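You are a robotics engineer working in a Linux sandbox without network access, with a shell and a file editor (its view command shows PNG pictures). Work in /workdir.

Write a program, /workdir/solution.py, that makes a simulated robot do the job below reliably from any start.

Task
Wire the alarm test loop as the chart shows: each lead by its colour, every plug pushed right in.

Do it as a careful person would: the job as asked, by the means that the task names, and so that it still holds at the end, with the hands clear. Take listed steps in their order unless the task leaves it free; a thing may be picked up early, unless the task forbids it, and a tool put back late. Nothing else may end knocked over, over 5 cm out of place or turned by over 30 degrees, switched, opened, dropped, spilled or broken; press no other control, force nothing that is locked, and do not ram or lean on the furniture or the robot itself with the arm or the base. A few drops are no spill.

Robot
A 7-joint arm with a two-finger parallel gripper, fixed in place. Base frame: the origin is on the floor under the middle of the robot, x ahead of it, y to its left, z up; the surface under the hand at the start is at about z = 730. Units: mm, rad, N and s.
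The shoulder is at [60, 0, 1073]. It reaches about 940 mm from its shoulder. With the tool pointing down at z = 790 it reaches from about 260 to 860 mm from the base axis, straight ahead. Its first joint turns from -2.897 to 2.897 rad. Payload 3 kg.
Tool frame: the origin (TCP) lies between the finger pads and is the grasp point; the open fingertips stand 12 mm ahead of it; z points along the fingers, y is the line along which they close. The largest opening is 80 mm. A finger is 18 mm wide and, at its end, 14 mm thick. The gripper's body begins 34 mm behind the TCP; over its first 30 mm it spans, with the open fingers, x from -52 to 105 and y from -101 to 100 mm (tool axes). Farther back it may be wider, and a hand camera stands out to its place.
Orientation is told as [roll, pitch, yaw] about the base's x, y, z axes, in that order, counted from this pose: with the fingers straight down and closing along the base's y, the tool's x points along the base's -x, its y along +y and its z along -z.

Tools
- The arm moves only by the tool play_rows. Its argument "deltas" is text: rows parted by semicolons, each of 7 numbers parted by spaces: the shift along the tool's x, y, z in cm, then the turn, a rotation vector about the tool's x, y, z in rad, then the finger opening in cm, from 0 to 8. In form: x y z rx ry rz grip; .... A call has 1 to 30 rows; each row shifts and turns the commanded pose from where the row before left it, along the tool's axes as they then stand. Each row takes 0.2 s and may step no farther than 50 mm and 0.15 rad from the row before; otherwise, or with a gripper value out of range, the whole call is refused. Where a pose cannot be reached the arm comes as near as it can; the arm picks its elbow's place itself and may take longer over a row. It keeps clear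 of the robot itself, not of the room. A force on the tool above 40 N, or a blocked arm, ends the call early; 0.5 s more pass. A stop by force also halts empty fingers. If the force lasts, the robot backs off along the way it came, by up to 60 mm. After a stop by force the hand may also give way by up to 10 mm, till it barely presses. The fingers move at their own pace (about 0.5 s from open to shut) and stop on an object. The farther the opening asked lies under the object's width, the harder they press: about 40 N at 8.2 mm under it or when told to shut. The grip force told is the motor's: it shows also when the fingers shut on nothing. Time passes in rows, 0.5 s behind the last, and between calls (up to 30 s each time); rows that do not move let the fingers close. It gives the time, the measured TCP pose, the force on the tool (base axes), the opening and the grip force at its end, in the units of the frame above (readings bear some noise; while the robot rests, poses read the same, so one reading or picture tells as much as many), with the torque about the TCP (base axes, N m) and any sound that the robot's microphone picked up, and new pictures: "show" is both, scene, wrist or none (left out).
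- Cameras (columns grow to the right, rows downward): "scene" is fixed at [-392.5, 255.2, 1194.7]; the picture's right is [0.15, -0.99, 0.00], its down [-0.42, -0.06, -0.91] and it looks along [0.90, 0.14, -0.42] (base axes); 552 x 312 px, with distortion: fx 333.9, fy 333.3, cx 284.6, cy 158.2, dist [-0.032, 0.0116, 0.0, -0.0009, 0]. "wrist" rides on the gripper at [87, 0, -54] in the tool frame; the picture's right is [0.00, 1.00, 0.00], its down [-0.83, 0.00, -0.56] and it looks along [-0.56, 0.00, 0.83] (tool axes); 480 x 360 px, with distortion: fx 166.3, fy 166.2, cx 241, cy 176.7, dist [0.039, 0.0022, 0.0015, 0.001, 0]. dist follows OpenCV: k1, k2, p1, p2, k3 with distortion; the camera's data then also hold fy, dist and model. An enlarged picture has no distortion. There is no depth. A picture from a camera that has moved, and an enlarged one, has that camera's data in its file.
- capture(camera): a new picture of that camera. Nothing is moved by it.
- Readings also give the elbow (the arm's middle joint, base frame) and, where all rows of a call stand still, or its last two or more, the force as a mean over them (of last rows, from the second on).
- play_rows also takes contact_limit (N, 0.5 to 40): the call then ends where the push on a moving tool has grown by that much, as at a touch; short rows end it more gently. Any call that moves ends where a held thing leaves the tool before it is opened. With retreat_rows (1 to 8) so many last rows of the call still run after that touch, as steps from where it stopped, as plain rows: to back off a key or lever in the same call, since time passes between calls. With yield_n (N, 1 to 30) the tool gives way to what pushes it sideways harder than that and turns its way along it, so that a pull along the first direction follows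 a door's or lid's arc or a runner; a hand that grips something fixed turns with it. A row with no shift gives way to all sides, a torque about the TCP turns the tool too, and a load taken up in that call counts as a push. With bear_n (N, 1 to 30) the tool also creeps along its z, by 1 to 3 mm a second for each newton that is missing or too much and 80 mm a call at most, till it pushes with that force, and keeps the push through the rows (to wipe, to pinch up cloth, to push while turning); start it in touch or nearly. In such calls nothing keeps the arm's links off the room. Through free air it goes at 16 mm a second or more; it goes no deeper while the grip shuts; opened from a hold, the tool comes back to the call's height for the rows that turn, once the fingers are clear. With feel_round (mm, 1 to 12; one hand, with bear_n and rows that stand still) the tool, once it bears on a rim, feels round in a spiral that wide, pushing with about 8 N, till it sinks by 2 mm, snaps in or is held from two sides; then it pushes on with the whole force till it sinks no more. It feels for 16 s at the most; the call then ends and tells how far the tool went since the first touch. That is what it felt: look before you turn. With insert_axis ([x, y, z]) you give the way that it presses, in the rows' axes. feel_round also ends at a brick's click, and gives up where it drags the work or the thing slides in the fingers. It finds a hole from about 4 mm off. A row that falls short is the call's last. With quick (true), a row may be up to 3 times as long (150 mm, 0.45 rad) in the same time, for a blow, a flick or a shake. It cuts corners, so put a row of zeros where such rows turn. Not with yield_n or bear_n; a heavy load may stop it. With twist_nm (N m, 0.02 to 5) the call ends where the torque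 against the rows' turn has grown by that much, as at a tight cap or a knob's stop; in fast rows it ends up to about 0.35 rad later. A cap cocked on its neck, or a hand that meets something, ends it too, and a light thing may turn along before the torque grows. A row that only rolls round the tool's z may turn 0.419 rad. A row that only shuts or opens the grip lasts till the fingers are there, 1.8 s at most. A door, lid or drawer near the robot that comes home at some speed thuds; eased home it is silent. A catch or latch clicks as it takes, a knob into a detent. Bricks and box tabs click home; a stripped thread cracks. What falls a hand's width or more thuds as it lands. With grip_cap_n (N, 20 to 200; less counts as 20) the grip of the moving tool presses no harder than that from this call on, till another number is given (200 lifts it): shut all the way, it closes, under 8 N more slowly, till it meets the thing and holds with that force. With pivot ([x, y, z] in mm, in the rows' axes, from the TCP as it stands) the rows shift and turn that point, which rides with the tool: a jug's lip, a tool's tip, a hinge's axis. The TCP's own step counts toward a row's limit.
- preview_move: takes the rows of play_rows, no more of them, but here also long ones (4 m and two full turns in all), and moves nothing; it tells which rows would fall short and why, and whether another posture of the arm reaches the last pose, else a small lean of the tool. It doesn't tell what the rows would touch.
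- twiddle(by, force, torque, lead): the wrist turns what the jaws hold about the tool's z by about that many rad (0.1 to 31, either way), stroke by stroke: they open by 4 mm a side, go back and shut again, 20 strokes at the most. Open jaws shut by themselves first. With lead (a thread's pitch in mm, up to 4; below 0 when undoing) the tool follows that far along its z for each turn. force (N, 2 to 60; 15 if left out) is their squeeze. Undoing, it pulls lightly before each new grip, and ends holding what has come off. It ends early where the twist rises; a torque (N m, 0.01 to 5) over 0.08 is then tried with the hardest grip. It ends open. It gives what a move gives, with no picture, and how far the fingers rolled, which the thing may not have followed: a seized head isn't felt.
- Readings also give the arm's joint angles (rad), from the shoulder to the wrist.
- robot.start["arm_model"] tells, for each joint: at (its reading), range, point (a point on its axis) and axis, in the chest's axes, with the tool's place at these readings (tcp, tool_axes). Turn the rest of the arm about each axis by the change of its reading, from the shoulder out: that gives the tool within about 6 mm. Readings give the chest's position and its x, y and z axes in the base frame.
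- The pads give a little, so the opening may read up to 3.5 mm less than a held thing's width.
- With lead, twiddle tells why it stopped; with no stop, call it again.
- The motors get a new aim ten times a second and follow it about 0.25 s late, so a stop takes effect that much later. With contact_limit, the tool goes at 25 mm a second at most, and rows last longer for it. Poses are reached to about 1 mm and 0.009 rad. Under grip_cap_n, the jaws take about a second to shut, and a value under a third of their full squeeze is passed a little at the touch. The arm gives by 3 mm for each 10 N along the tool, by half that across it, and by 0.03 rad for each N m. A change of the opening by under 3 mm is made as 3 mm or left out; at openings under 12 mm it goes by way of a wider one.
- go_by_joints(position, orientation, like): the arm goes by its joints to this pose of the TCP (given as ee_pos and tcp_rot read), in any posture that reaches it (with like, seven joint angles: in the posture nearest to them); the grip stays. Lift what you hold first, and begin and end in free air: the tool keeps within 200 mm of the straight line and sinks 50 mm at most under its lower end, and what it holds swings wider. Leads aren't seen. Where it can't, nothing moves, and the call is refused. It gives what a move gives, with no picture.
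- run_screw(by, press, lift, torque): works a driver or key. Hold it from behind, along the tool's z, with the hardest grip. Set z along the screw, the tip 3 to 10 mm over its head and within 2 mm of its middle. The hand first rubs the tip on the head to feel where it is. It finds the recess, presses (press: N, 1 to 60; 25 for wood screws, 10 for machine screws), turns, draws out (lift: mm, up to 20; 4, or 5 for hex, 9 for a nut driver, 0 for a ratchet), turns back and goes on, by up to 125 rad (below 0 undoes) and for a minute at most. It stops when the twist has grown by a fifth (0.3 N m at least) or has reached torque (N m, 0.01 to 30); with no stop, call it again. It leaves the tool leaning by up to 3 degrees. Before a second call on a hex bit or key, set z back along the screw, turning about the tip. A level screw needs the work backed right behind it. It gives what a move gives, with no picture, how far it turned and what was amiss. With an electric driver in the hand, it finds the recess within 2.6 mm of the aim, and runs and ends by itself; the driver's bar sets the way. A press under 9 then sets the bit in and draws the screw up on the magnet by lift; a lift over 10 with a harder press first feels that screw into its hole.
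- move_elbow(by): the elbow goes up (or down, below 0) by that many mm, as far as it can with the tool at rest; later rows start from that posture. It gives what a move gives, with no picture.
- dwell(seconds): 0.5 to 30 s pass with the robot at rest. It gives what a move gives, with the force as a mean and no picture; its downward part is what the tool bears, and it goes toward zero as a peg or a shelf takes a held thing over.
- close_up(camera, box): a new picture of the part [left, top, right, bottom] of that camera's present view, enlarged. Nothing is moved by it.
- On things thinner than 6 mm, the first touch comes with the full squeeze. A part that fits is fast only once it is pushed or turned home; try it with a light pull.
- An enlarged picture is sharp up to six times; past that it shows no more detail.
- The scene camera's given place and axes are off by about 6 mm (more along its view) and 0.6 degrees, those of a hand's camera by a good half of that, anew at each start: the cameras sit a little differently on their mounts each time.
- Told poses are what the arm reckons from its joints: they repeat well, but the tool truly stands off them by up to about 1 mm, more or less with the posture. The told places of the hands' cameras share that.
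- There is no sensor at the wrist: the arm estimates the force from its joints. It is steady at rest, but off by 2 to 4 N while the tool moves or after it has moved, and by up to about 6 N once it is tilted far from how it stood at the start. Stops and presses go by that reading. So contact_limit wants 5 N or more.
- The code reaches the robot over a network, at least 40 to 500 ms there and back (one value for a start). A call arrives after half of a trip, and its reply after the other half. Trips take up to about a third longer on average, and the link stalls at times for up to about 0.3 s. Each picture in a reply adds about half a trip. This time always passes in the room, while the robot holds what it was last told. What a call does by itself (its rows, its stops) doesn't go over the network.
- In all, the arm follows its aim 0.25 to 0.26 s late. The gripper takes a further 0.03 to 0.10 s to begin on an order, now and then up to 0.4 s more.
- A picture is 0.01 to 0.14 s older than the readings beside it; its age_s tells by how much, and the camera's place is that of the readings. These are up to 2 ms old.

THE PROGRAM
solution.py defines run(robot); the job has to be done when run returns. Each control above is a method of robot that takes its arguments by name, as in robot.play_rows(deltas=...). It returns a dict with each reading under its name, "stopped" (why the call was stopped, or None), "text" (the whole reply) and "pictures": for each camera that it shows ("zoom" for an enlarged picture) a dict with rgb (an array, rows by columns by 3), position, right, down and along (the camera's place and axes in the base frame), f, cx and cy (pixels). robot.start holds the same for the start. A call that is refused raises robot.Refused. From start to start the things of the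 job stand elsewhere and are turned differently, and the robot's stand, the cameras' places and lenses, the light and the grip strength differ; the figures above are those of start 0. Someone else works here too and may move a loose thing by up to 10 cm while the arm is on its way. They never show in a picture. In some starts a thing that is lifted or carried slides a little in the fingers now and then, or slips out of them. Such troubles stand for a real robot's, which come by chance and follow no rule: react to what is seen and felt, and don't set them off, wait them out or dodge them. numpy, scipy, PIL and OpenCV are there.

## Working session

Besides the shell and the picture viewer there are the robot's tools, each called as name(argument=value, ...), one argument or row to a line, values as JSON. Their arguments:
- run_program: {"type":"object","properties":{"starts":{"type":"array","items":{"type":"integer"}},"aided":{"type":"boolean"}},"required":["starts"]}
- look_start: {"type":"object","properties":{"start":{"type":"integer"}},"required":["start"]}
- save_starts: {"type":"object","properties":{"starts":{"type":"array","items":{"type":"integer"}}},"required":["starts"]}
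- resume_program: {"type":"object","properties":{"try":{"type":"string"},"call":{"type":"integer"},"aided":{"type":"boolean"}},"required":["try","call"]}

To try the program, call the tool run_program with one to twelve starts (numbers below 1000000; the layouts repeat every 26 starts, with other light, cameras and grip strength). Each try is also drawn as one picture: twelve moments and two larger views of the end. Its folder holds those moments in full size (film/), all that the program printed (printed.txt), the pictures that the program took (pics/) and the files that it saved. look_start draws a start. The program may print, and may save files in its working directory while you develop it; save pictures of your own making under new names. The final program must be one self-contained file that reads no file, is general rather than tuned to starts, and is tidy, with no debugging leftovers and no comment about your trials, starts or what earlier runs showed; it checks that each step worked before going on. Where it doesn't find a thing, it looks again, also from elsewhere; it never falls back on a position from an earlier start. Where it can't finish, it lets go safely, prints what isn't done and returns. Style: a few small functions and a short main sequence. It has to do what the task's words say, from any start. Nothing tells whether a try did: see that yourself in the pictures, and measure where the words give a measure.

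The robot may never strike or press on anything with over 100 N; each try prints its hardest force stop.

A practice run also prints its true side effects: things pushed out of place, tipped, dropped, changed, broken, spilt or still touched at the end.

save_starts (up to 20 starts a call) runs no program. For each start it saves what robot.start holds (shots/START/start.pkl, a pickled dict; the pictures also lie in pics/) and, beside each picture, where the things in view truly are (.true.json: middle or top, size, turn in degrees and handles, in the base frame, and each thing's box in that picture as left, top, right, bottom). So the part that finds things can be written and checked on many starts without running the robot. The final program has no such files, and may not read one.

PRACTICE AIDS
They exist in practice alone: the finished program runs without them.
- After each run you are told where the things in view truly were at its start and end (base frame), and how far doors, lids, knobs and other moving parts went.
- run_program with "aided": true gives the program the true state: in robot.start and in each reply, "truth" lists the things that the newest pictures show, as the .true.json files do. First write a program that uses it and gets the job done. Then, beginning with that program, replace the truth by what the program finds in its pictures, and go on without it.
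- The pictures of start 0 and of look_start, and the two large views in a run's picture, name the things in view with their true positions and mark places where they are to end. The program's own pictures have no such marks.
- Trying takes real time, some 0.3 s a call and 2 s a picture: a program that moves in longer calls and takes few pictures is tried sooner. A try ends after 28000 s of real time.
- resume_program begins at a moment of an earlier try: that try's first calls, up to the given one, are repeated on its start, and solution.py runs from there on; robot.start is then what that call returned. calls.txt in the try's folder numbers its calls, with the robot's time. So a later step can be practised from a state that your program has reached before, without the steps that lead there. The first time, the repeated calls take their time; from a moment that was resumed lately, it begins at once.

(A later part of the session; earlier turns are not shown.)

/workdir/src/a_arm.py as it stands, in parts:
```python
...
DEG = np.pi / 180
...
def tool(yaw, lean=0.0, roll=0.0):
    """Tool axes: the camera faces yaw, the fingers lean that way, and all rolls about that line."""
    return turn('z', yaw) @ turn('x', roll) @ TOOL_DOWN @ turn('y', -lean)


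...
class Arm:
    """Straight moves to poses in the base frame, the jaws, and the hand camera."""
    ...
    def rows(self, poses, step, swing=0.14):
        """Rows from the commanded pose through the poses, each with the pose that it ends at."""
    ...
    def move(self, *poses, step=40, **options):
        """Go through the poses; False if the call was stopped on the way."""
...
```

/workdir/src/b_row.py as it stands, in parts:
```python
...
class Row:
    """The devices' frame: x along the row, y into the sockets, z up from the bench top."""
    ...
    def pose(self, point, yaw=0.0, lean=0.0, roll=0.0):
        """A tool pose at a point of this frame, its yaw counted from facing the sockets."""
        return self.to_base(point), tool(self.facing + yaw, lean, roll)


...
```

View /workdir/runs/012_start2/film.png

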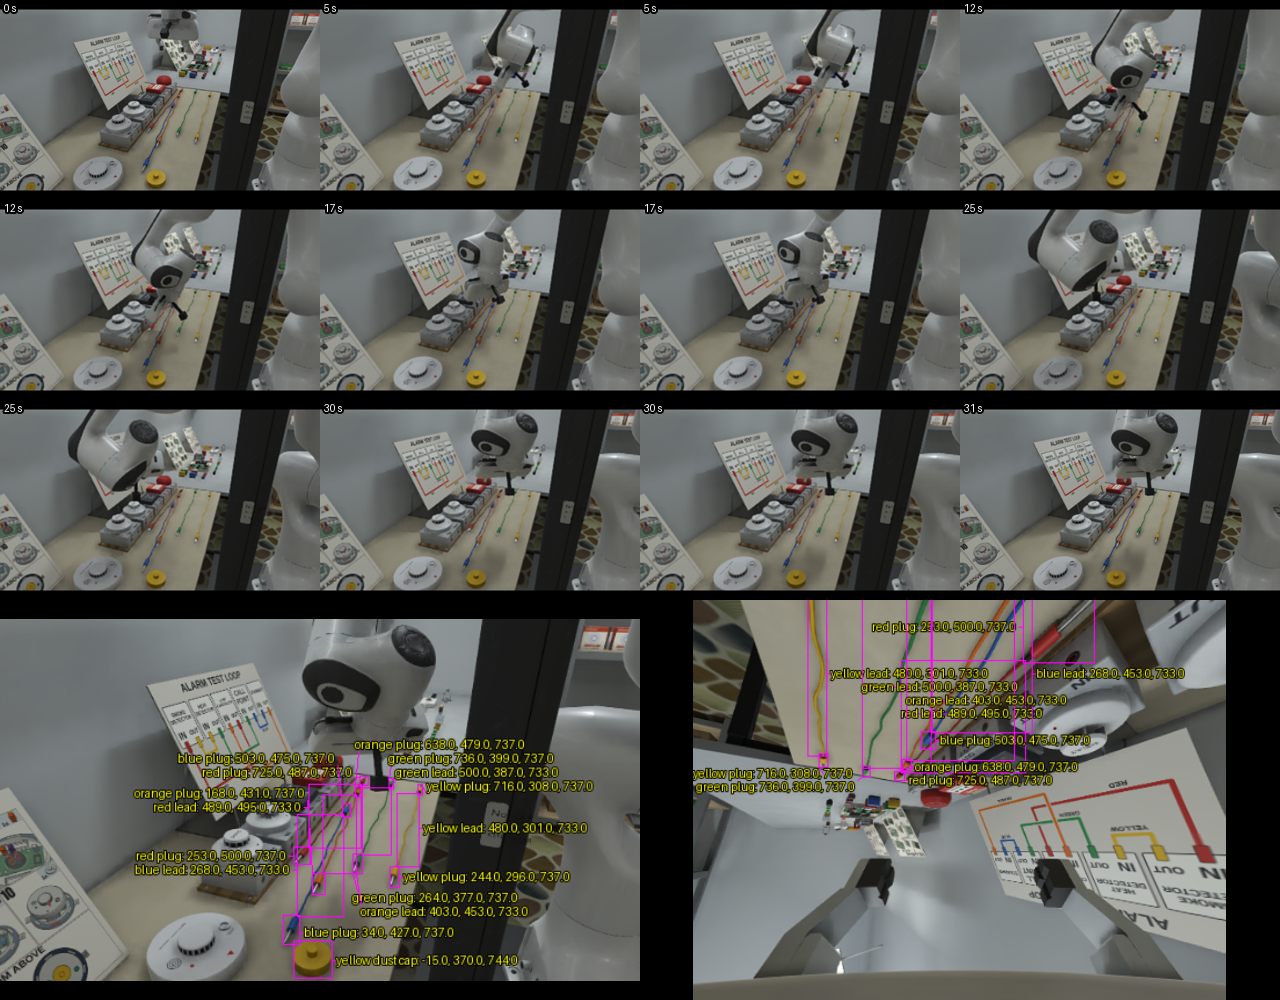

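```bash
cd /workdir && cat > dev/t_x.py <<'E'
def run(robot):
    arm = Arm(robot); row = Row(410.4,520.2,730,0)
    print(robot.start['text'][:600])
    for p in (row.pose((0,-70,260),0,45*DEG), row.pose((-240,-95,200),0,-12*DEG), row.pose((-20,-95,200),0,-12*DEG)):
        print('PREVIEW', robot.preview_move(deltas=';'.join(t for t,_ in arm.rows([p],300,1.0)))['text'])
        arm.move(p); print(p[0], arm.reply['text'], list(arm.reply))
E
cat src/a_arm.py src/b_row.py dev/t_x.py > solution.py
```

```text
(no output)
```

resume_program(
  try="012_start2",
  call=21,
)

```text
start 2: the program crashed; ended at 22 s after 0 calls; force stops 0; side effects: none; picture: runs/013_start2/film.png
truly, at the start (base frame, mm): red lead middle [489.0, 495.0, 733.0]; red plug middle [253.0, 500.0, 737.0], turned 88.0 degrees; red plug middle [725.0, 487.0, 737.0], turned 88.0 degrees; yellow lead middle [480.0, 301.0, 733.0]; yellow plug middle [244.0, 296.0, 737.0], turned 92.0 degrees; yellow plug middle [716.0, 308.0, 737.0], turned 92.0 degrees; green lead middle [500.0, 387.0, 733.0]; green plug middle [264.0, 377.0, 737.0], turned 93.0 degrees; green plug middle [736.0, 399.0, 737.0], turned 93.0 degrees; blue lead middle [268.0, 453.0, 733.0]; blue plug middle [34.0, 427.0, 737.0], turned 96.0 degrees; blue plug middle [503.0, 475.0, 737.0], turned 93.0 degrees; orange lead middle [403.0, 453.0, 733.0]; orange plug middle [168.0, 431.0, 737.0], turned 96.0 degrees; orange plug middle [638.0, 479.0, 737.0], turned 96.0 degrees
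truly, at the end (base frame, mm): red lead middle [489.0, 495.0, 733.0]; red plug middle [253.0, 500.0, 737.0], turned 88.0 degrees; red plug middle [725.0, 487.0, 737.0], turned 88.0 degrees; yellow lead middle [480.0, 301.0, 733.0]; yellow plug middle [244.0, 296.0, 737.0], turned 92.0 degrees; yellow plug middle [716.0, 308.0, 737.0], turned 92.0 degrees; green lead middle [500.0, 387.0, 733.0]; green plug middle [264.0, 377.0, 737.0], turned 93.0 degrees; green plug middle [736.0, 399.0, 737.0], turned 93.0 degrees; blue lead middle [268.0, 453.0, 733.0]; blue plug middle [34.0, 427.0, 737.0], turned 96.0 degrees; blue plug middle [503.0, 475.0, 737.0], turned 93.0 degrees; orange lead middle [403.0, 453.0, 733.0]; orange plug middle [168.0, 431.0, 737.0], turned 96.0 degrees; orange plug middle [638.0, 479.0, 737.0], turned 96.0 degrees; yellow dust cap middle [-15.0, 370.0, 744.0], turned 0.0 degrees
Traceback (most recent call last):
  File "solution.py", line 226, in run
    arm = Arm(robot); row = Row(410.4,520.2,730,0)
  File "solution.py", line 83, in __init__
    lens = robot.start['pictures']['wrist']
           ~~~~~~~~~~~~~~~~~~~~~~~^^^^^^^^^
KeyError: 'wrist'
```

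```bash
cd /workdir && sed -i "s/lens = robot.start\['pictures'\]\['wrist'\]/lens = self.look().picture/" src/a_arm.py && cat src/a_arm.py src/b_row.py dev/t_x.py > solution.py
```

```text
(no output)
```

resume_program(
  try="012_start2",
  call=21,
)

```text
start 2: the program ran to its end; ended at 30 s after 7 calls; force stops 0; side effects: none; picture: runs/014_start2/film.png
truly, at the start (base frame, mm): red lead middle [489.0, 495.0, 733.0]; red plug middle [253.0, 500.0, 737.0], turned 88.0 degrees; red plug middle [725.0, 487.0, 737.0], turned 88.0 degrees; yellow lead middle [480.0, 301.0, 733.0]; yellow plug middle [244.0, 296.0, 737.0], turned 92.0 degrees; yellow plug middle [716.0, 308.0, 737.0], turned 92.0 degrees; green lead middle [500.0, 387.0, 733.0]; green plug middle [264.0, 377.0, 737.0], turned 93.0 degrees; green plug middle [736.0, 399.0, 737.0], turned 93.0 degrees; blue lead middle [268.0, 453.0, 733.0]; blue plug middle [34.0, 427.0, 737.0], turned 96.0 degrees; blue plug middle [503.0, 475.0, 737.0], turned 93.0 degrees; orange lead middle [403.0, 453.0, 733.0]; orange plug middle [168.0, 431.0, 737.0], turned 96.0 degrees; orange plug middle [638.0, 479.0, 737.0], turned 96.0 degrees
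truly, at the end (base frame, mm): red lead middle [489.0, 495.0, 733.0]; red plug middle [253.0, 500.0, 737.0], turned 88.0 degrees; red plug middle [725.0, 487.0, 737.0], turned 88.0 degrees; yellow lead middle [480.0, 301.0, 733.0]; yellow plug middle [244.0, 296.0, 737.0], turned 92.0 degrees; yellow plug middle [716.0, 308.0, 737.0], turned 92.0 degrees; green lead middle [500.0, 387.0, 733.0]; green plug middle [264.0, 377.0, 737.0], turned 93.0 degrees; green plug middle [736.0, 399.0, 737.0], turned 93.0 degrees; blue lead middle [268.0, 453.0, 733.0]; blue plug middle [34.0, 427.0, 737.0], turned 96.0 degrees; blue plug middle [503.0, 475.0, 737.0], turned 93.0 degrees; orange lead middle [403.0, 453.0, 733.0]; orange plug middle [168.0, 431.0, 737.0], turned 96.0 degrees; orange plug middle [638.0, 479.0, 737.0], turned 96.0 degrees; yellow dust cap middle [-15.0, 370.0, 744.0], turned 0.0 degrees
14, -0.437, -0.124]
wrist_force: [-1.7, -0.3, 0.1]
wrist_torque: [0.01, -0.2, -0.05]
finger_gap: 80.0
grasp_force: 0.1
joint angles: [1.571, 0.511, -0.257, 2.056, 2.482, -0.489, -1.121]
elbow: [81.0, 223.9, 1309.1]
joints allow a turn about the tool's z of: [3.491, -2.793]
chest position: [-0.3, -0.0, 1072.9]
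chest axes: [[1.0, 0.0001, 0.0], [-0.0001, 1.0, 0.0], [0.0, 0.0, 1.0]]
PREVIEW every row is in reach
[410.4 450.2 990. ] time: 25.5
ee_pos: [409.9, 450.9, 989.2]
tcp_rot: [-0.007, -0.782, 1.581]
wrist_force: [-2.4, -1.1, 0.7]
wrist_torque: [-0.19, -0.17, -0.33]
finger_gap: 80.0
grasp_force: 0.1
joint angles: [1.934, 0.119, -1.072, 2.339, 1.468, 0.56, -1.929]
elbow: [100.9, 97.1, 1382.0]
joints allow a turn about the tool's z of: [4.014, -1.571]
chest position: [-0.1, 0.1, 1072.9]
chest axes: [[1.0, -0.0001, -0.0001], [0.0001, 1.0, -0.0001], [0.0001, 0.0001, 1.0]] ['stopped', 'text', 'time', 'ee_pos', 'tcp_rot', 'wrist_force', 'wrist_torque', 'finger_gap', 'grasp_force', 'joint angles', 'elbow', "joints allow a turn about the tool's z of", 'chest position', 'chest axes', 'pictures']
PREVIEW every row is in reach
[170.4 425.2 930. ] time: 28.0
ee_pos: [169.9, 424.6, 928.3]
tcp_rot: [-0.01, 0.209, 1.573]
wrist_force: [1.8, 0.1, 1.5]
wrist_torque: [-0.05, 0.15, -0.08]
finger_gap: 80.0
grasp_force: 0.1
joint angles: [1.888, 0.003, -0.552, 2.438, -0.072, 0.904, -0.187]
elbow: [79.0, 81.1, 1389.1]
joints allow a turn about the tool's z of: [2.269, -3.316]
chest position: [-0.2, -0.0, 1072.9]
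chest axes: [[1.0, 0.0, 0.0], [0.0, 1.0, 0.0], [0.0, 0.0, 1.0]] ['stopped', 'text', 'time', 'ee_pos', 'tcp_rot', 'wrist_force', 'wrist_torque', 'finger_gap', 'grasp_force', 'joint angles', 'elbow', "joints allow a turn about the tool's z of", 'chest position', 'chest axes', 'pictures']
PREVIEW every row is in reach
[390.4 425.2 930. ] time: 30.2
ee_pos: [390.2, 424.9, 929.7]
tcp_rot: [0.0, 0.211, 1.572]
wrist_force: [-1.6, -0.1, 0.2]
wrist_torque: [-0.05, -0.23, 0.16]
finger_gap: 80.0
grasp_force: 0.1
joint angles: [1.616, 0.311, -0.696, 2.112, 0.087, 0.96, -0.702]
elbow: [105.9, 159.0, 1354.1]
joints allow a turn about the tool's z of: [3.316, -2.967]
chest position: [-0.2, -0.0, 1072.9]
chest axes: [[1.0, 0.0, 0.0], [0.0, 1.0, 0.0], [0.0, 0.0, 1.0]] ['stopped', 'text', 'time', 'ee_pos', 'tcp_rot', 'wrist_force', 'wrist_torque', 'finger_gap', 'grasp_force', 'joint angles', 'elbow', "joints allow a turn about the tool's z of", 'chest position', 'chest axes', 'pictures']
```

```bash
cd /workdir && cat > dev/t_x.py <<'E'
def run(robot):
    arm = Arm(robot); row = Row(410.4,520.2,730,0)
    arm.move((np.array([410, 380, 1000.]), tool(np.pi/2, 10*DEG)))
    def go(pt,yaw,lean,roll=0):
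        p=row.pose(pt, yaw*DEG, lean*DEG, roll*DEG)
        pv=robot.preview_move(deltas=';'.join(t for t,_ in arm.rows([p],300,1.0)))['text']
        arm.move(p); e=np.linalg.norm(arm.pos-p[0]); a=Rotation.from_matrix(arm.rot.T@p[1]).magnitude()
        print(pt,yaw,lean,pv[:150],'| err %.1f %.3f'%(e,a),arm.reply['joint angles'],arm.reply['time'])
        if e>5 or a>.05: print(arm.reply['text'][:400], [k for k in arm.reply]); arm.aim=arm.pos,arm.rot
    for pt, yaw, lean, roll in [((0,-110,150),0,20,0),((-190,-70,110),45,10,0),((-190,-60,90),0,25,0),((-130,-70,120),-45,10,0),((130,-70,120),45,10,0),((190,-60,90),0,0,0)]:
        go(pt,yaw,lean)
    for pt,yaw,lean in [((-240,-95,200),0,-12),((-330,-130,70),90,12),((-345,-90,100),0,12),((-345,-60,45),0,12),((-345,-90,100),0,12),((-240,-95,200),0,-12),((-300,-25,70),0,22),((-300,-120,70),0,22),((-240,-95,200),0,-12),((-300,-220,70),90,20),((295,-90,100),0,20)]:
        go(pt,yaw,lean)
E
cat src/a_arm.py src/b_row.py dev/t_x.py > solution.py
```

```text
(no output)
```

run_program(
  starts=[2],
)

```text
start 2: the program ran to its end; ended at 45 s after 36 calls; force stops 0; side effects: none; picture: runs/015_start2/film.png
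truly, at the start (base frame, mm): red lead middle [489.0, 495.0, 733.0]; red plug middle [253.0, 500.0, 737.0], turned 88.0 degrees; red plug middle [725.0, 487.0, 737.0], turned 88.0 degrees; yellow lead middle [480.0, 301.0, 733.0]; yellow plug middle [244.0, 296.0, 737.0], turned 92.0 degrees; yellow plug middle [716.0, 308.0, 737.0], turned 92.0 degrees; green lead middle [500.0, 387.0, 733.0]; green plug middle [264.0, 377.0, 737.0], turned 93.0 degrees; green plug middle [736.0, 399.0, 737.0], turned 93.0 degrees; blue lead middle [268.0, 453.0, 733.0]; blue plug middle [34.0, 427.0, 737.0], turned 96.0 degrees; blue plug middle [503.0, 475.0, 737.0], turned 93.0 degrees; orange lead middle [403.0, 453.0, 733.0]; orange plug middle [168.0, 431.0, 737.0], turned 96.0 degrees; orange plug middle [638.0, 479.0, 737.0], turned 96.0 degrees
truly, at the end (base frame, mm): red lead middle [489.0, 495.0, 733.0]; red plug middle [253.0, 500.0, 737.0], turned 88.0 degrees; red plug middle [725.0, 487.0, 737.0], turned 88.0 degrees; yellow lead middle [480.0, 301.0, 733.0]; yellow plug middle [244.0, 296.0, 737.0], turned 92.0 degrees; yellow plug middle [716.0, 308.0, 737.0], turned 92.0 degrees; green lead middle [500.0, 387.0, 733.0]; green plug middle [264.0, 377.0, 737.0], turned 93.0 degrees; green plug middle [736.0, 399.0, 737.0], turned 93.0 degrees; blue lead middle [268.0, 453.0, 733.0]; blue plug middle [34.0, 427.0, 737.0], turned 96.0 degrees; blue plug middle [503.0, 475.0, 737.0], turned 93.0 degrees; orange lead middle [403.0, 453.0, 733.0]; orange plug middle [168.0, 431.0, 737.0], turned 96.0 degrees; orange plug middle [638.0, 479.0, 737.0], turned 96.0 degrees; brown fuse middle [1015.0, 400.0, 740.0], turned 0.0 degrees
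02.7, 810.1]
tcp_rot: [-0.007, -0.204, 2.597]
wrist_force: [0.5, -0.6, 0.5]
wrist_torque: [0.06, 0.03, -0.03]
finger_gap: 80.0
grasp_force: 0.1
joint angles: [0.471, 0.744, 1.026, 2.222, 2.278, -0.572, -3.646]
elbow: [247.0, 173.9, 1277.2]
out of reach, approached as far as the arm can: row 13 (row 13: joint 6, 7 at its end (1 is at the shoulder); short by 13.0 mm and 0 ['stopped', 'text', 'time', 'ee_pos', 'tcp_rot', 'wrist_force', 'wrist_torque', 'finger_gap', 'grasp_force', 'joint angles', 'elbow', 'out of reach, approached as far as the arm can', "joints allow a turn about the tool's z of", 'chest position', 'chest axes', 'pictures']
(-345, -90, 100) 0 12 every row is in reach | err 0.3 0.008 [1.185, 0.424, 0.52, 2.243, 2.496, -0.377, -2.478] 23.7
(-345, -60, 45) 0 12 every row is in reach | err 0.8 0.005 [1.316, 0.597, 0.398, 2.126, 2.363, -0.332, -2.356] 25.8
(-345, -90, 100) 0 12 every row is in reach | err 0.4 0.004 [1.176, 0.428, 0.525, 2.238, 2.501, -0.38, -2.489] 27.3
(-240, -95, 200) 0 -12 would fall short: row 1 (row 1: joint 5, 6 at its end (1 is at the shoulder); short by 102.0 mm and 0.297 rad; another posture of the arm reaches the  | err 101.6 0.298 [1.18, 0.433, 0.384, 2.093, 2.854, -0.574, -2.951] 28.9
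time: 28.9
ee_pos: [97.2, 428.7, 859.6]
tcp_rot: [0.0, -0.089, 1.567]
wrist_force: [-1.4, -1.1, -0.1]
wrist_torque: [-0.01, -0.2, 0.03]
finger_gap: 80.0
grasp_force: 0.2
joint angles: [1.18, 0.433, 0.384, 2.093, 2.854, -0.574, -2.951]
elbow: [109.0, 199.1, 1327.9]
out of reach, approached as far as the arm can: row 2 (row 2: joint 5, 6 at its end (1 is at the shoulder); short by 29.0 mm and 0.087  ['stopped', 'text', 'time', 'ee_pos', 'tcp_rot', 'wrist_force', 'wrist_torque', 'finger_gap', 'grasp_force', 'joint angles', 'elbow', 'out of reach, approached as far as the arm can', "joints allow a turn about the tool's z of", 'chest position', 'chest axes', 'pictures']
(-300, -25, 70) 0 22 every row is in reach | err 0.4 0.008 [1.319, 0.511, 0.26, 2.122, 2.498, -0.168, -2.576] 30.4
(-300, -120, 70) 0 22 every row is in reach | err 1.2 0.009 [1.566, 0.309, -0.01, 2.464, 2.581, 0.024, -2.597] 32.0
(-240, -95, 200) 0 -12 every row is in reach | err 1.3 0.005 [2.042, -0.003, -0.709, 2.44, -0.061, 0.906, -0.194] 36.3
(-300, -220, 70) 90 20 every row is in reach | err 1.0 0.002 [2.281, 0.131, -0.864, 2.848, 1.073, 0.515, -2.749] 40.5
(295, -90, 100) 0 20 every row is in reach | err 0.9 0.004 [1.087, 1.176, -0.883, 1.246, 1.306, 1.105, -1.607] 45.4
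```

```bash
cd /workdir && cat runs/015_start2/printed.txt
```

```text
(0, -110, 150) 0 20 every row is in reach | err 0.7 0.003 [0.935, 0.237, -0.049, 2.382, 0.757, 0.333, -1.381] 5.5
(-190, -70, 110) 45 10 every row is in reach | err 0.4 0.009 [1.131, 0.229, 0.096, 2.505, 0.372, 0.36, -1.478] 7.6
(-190, -60, 90) 0 25 every row is in reach | err 0.9 0.003 [0.878, 0.407, 0.496, 2.327, 1.939, -0.08, -2.227] 10.0
(-130, -70, 120) -45 10 every row is in reach | err 0.8 0.005 [1.031, 0.553, 0.175, 1.876, 2.852, -0.571, -2.522] 13.1
(130, -70, 120) 45 10 would fall short: row 1, 2 (row 1: joint 5, 6 at its end (1 is at the shoulder); short by 109.0 mm and 0.663 rad; another posture of the arm reaches t | err 238.2 1.439 [0.918, 0.574, 0.251, 1.848, 2.826, -0.571, -2.688] 14.4
time: 14.4
ee_pos: [302.2, 449.7, 849.1]
tcp_rot: [0.005, -0.187, 0.916]
wrist_force: [-2.4, -0.8, 0.4]
wrist_torque: [0.06, -0.32, 0.02]
finger_gap: 80.0
grasp_force: 0.0
joint angles: [0.918, 0.574, 0.251, 1.848, 2.826, -0.571, -2.688]
elbow: [189.0, 202.0, 1295.0]
out of reach, approached as far as the arm can: row 2 (row 2: joint 5, 6 at its end (1 is at the shoulder); short by 22.0 mm and 0.1 ['stopped', 'text', 'time', 'ee_pos', 'tcp_rot', 'wrist_force', 'wrist_torque', 'finger_gap', 'grasp_force', 'joint angles', 'elbow', 'out of reach, approached as far as the arm can', "joints allow a turn about the tool's z of", 'chest position', 'chest axes', 'pictures']
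(190, -60, 90) 0 0 would fall short: row 1 (row 1: joint 5, 6 at its end (1 is at the shoulder); short by 288.0 mm and 0.646 rad; another posture of the arm reaches the  | err 288.3 0.655 [0.878, 0.592, 0.274, 1.827, 2.817, -0.574, -2.733] 15.6
time: 15.6
ee_pos: [313.5, 448.7, 846.4]
tcp_rot: [0.006, -0.187, 0.942]
wrist_force: [-1.3, -0.9, -0.3]
wrist_torque: [0.12, -0.08, -0.06]
finger_gap: 80.0
grasp_force: 0.1
joint angles: [0.878, 0.592, 0.274, 1.827, 2.817, -0.574, -2.733]
elbow: [197.9, 200.8, 1290.8]
out of reach, approached as far as the arm can: row 1 (row 1: joint 5, 6 at its end (1 is at the shoulder); short by 26.0 mm and 0 ['stopped', 'text', 'time', 'ee_pos', 'tcp_rot', 'wrist_force', 'wrist_torque', 'finger_gap', 'grasp_force', 'joint angles', 'elbow', 'out of reach, approached as far as the arm can', "joints allow a turn about the tool's z of", 'chest position', 'chest axes', 'pictures']
(-240, -95, 200) 0 -12 would fall short: row 1 (row 1: joint 5, 6 at its end (1 is at the shoulder); short by 163.0 mm and 0.733 rad; another posture of the arm reaches the  | err 163.1 0.721 [0.913, 0.581, 0.234, 1.836, 2.852, -0.574, -2.775] 16.8
time: 16.8
ee_pos: [309.9, 447.4, 848.4]
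tcp_rot: [-0.004, -0.183, 0.962]
wrist_force: [0.3, -1.0, 0.9]
wrist_torque: [0.13, 0.12, 0.04]
finger_gap: 80.0
grasp_force: 0.0
joint angles: [0.913, 0.581, 0.234, 1.836, 2.852, -0.574, -2.775]
elbow: [191.8, 201.9, 1292.9]
out of reach, approached as far as the arm can: row 1 (row 1: joint 5, 6 at its end (1 is at the shoulder); short by 23.0 mm and 0.10 ['stopped', 'text', 'time', 'ee_pos', 'tcp_rot', 'wrist_force', 'wrist_torque', 'finger_gap', 'grasp_force', 'joint angles', 'elbow', 'out of reach, approached as far as the arm can', "joints allow a turn about the tool's z of", 'chest position', 'chest axes', 'pictures']
(-330, -130, 70) 90 12 would fall short: row 3 (row 3: joint 6, 7 at its end (1 is at the shoulder); short by 57.0 mm and 0.541 rad; another posture of the arm reaches the l | err 57.7 0.546 [0.471, 0.744, 1.026, 2.222, 2.278, -0.572, -3.646] 20.3
time: 20.3
ee_pos: [135.8, 402.7, 810.1]
tcp_rot: [-0.007, -0.204, 2.597]
wrist_force: [0.5, -0.6, 0.5]
wrist_torque: [0.06, 0.03, -0.03]
finger_gap: 80.0
grasp_force: 0.1
joint angles: [0.471, 0.744, 1.026, 2.222, 2.278, -0.572, -3.646]
elbow: [247.0, 173.9, 1277.2]
out of reach, approached as far as the arm can: row 13 (row 13: joint 6, 7 at its end (1 is at the shoulder); short by 13.0 mm and 0 ['stopped', 'text', 'time', 'ee_pos', 'tcp_rot', 'wrist_force', 'wrist_torque', 'finger_gap', 'grasp_force', 'joint angles', 'elbow', 'out of reach, approached as far as the arm can', "joints allow a turn about the tool's z of", 'chest position', 'chest axes', 'pictures']
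(-345, -90, 100) 0 12 every row is in reach | err 0.3 0.008 [1.185, 0.424, 0.52, 2.243, 2.496, -0.377, -2.478] 23.7
(-345, -60, 45) 0 12 every row is in reach | err 0.8 0.005 [1.316, 0.597, 0.398, 2.126, 2.363, -0.332, -2.356] 25.8
(-345, -90, 100) 0 12 every row is in reach | err 0.4 0.004 [1.176, 0.428, 0.525, 2.238, 2.501, -0.38, -2.489] 27.3
(-240, -95, 200) 0 -12 would fall short: row 1 (row 1: joint 5, 6 at its end (1 is at the shoulder); short by 102.0 mm and 0.297 rad; another posture of the arm reaches the  | err 101.6 0.298 [1.18, 0.433, 0.384, 2.093, 2.854, -0.574, -2.951] 28.9
time: 28.9
ee_pos: [97.2, 428.7, 859.6]
tcp_rot: [0.0, -0.089, 1.567]
wrist_force: [-1.4, -1.1, -0.1]
wrist_torque: [-0.01, -0.2, 0.03]
finger_gap: 80.0
grasp_force: 0.2
joint angles: [1.18, 0.433, 0.384, 2.093, 2.854, -0.574, -2.951]
elbow: [109.0, 199.1, 1327.9]
out of reach, approached as far as the arm can: row 2 (row 2: joint 5, 6 at its end (1 is at the shoulder); short by 29.0 mm and 0.087  ['stopped', 'text', 'time', 'ee_pos', 'tcp_rot', 'wrist_force', 'wrist_torque', 'finger_gap', 'grasp_force', 'joint angles', 'elbow', 'out of reach, approached as far as the arm can', "joints allow a turn about the tool's z of", 'chest position', 'chest axes', 'pictures']
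(-300, -25, 70) 0 22 every row is in reach | err 0.4 0.008 [1.319, 0.511, 0.26, 2.122, 2.498, -0.168, -2.576] 30.4
(-300, -120, 70) 0 22 every row is in reach | err 1.2 0.009 [1.566, 0.309, -0.01, 2.464, 2.581, 0.024, -2.597] 32.0
(-240, -95, 200) 0 -12 every row is in reach | err 1.3 0.005 [2.042, -0.003, -0.709, 2.44, -0.061, 0.906, -0.194] 36.3
(-300, -220, 70) 90 20 every row is in reach | err 1.0 0.002 [2.281, 0.131, -0.864, 2.848, 1.073, 0.515, -2.749] 40.5
(295, -90, 100) 0 20 every row is in reach | err 0.9 0.004 [1.087, 1.176, -0.883, 1.246, 1.306, 1.105, -1.607] 45.4
```

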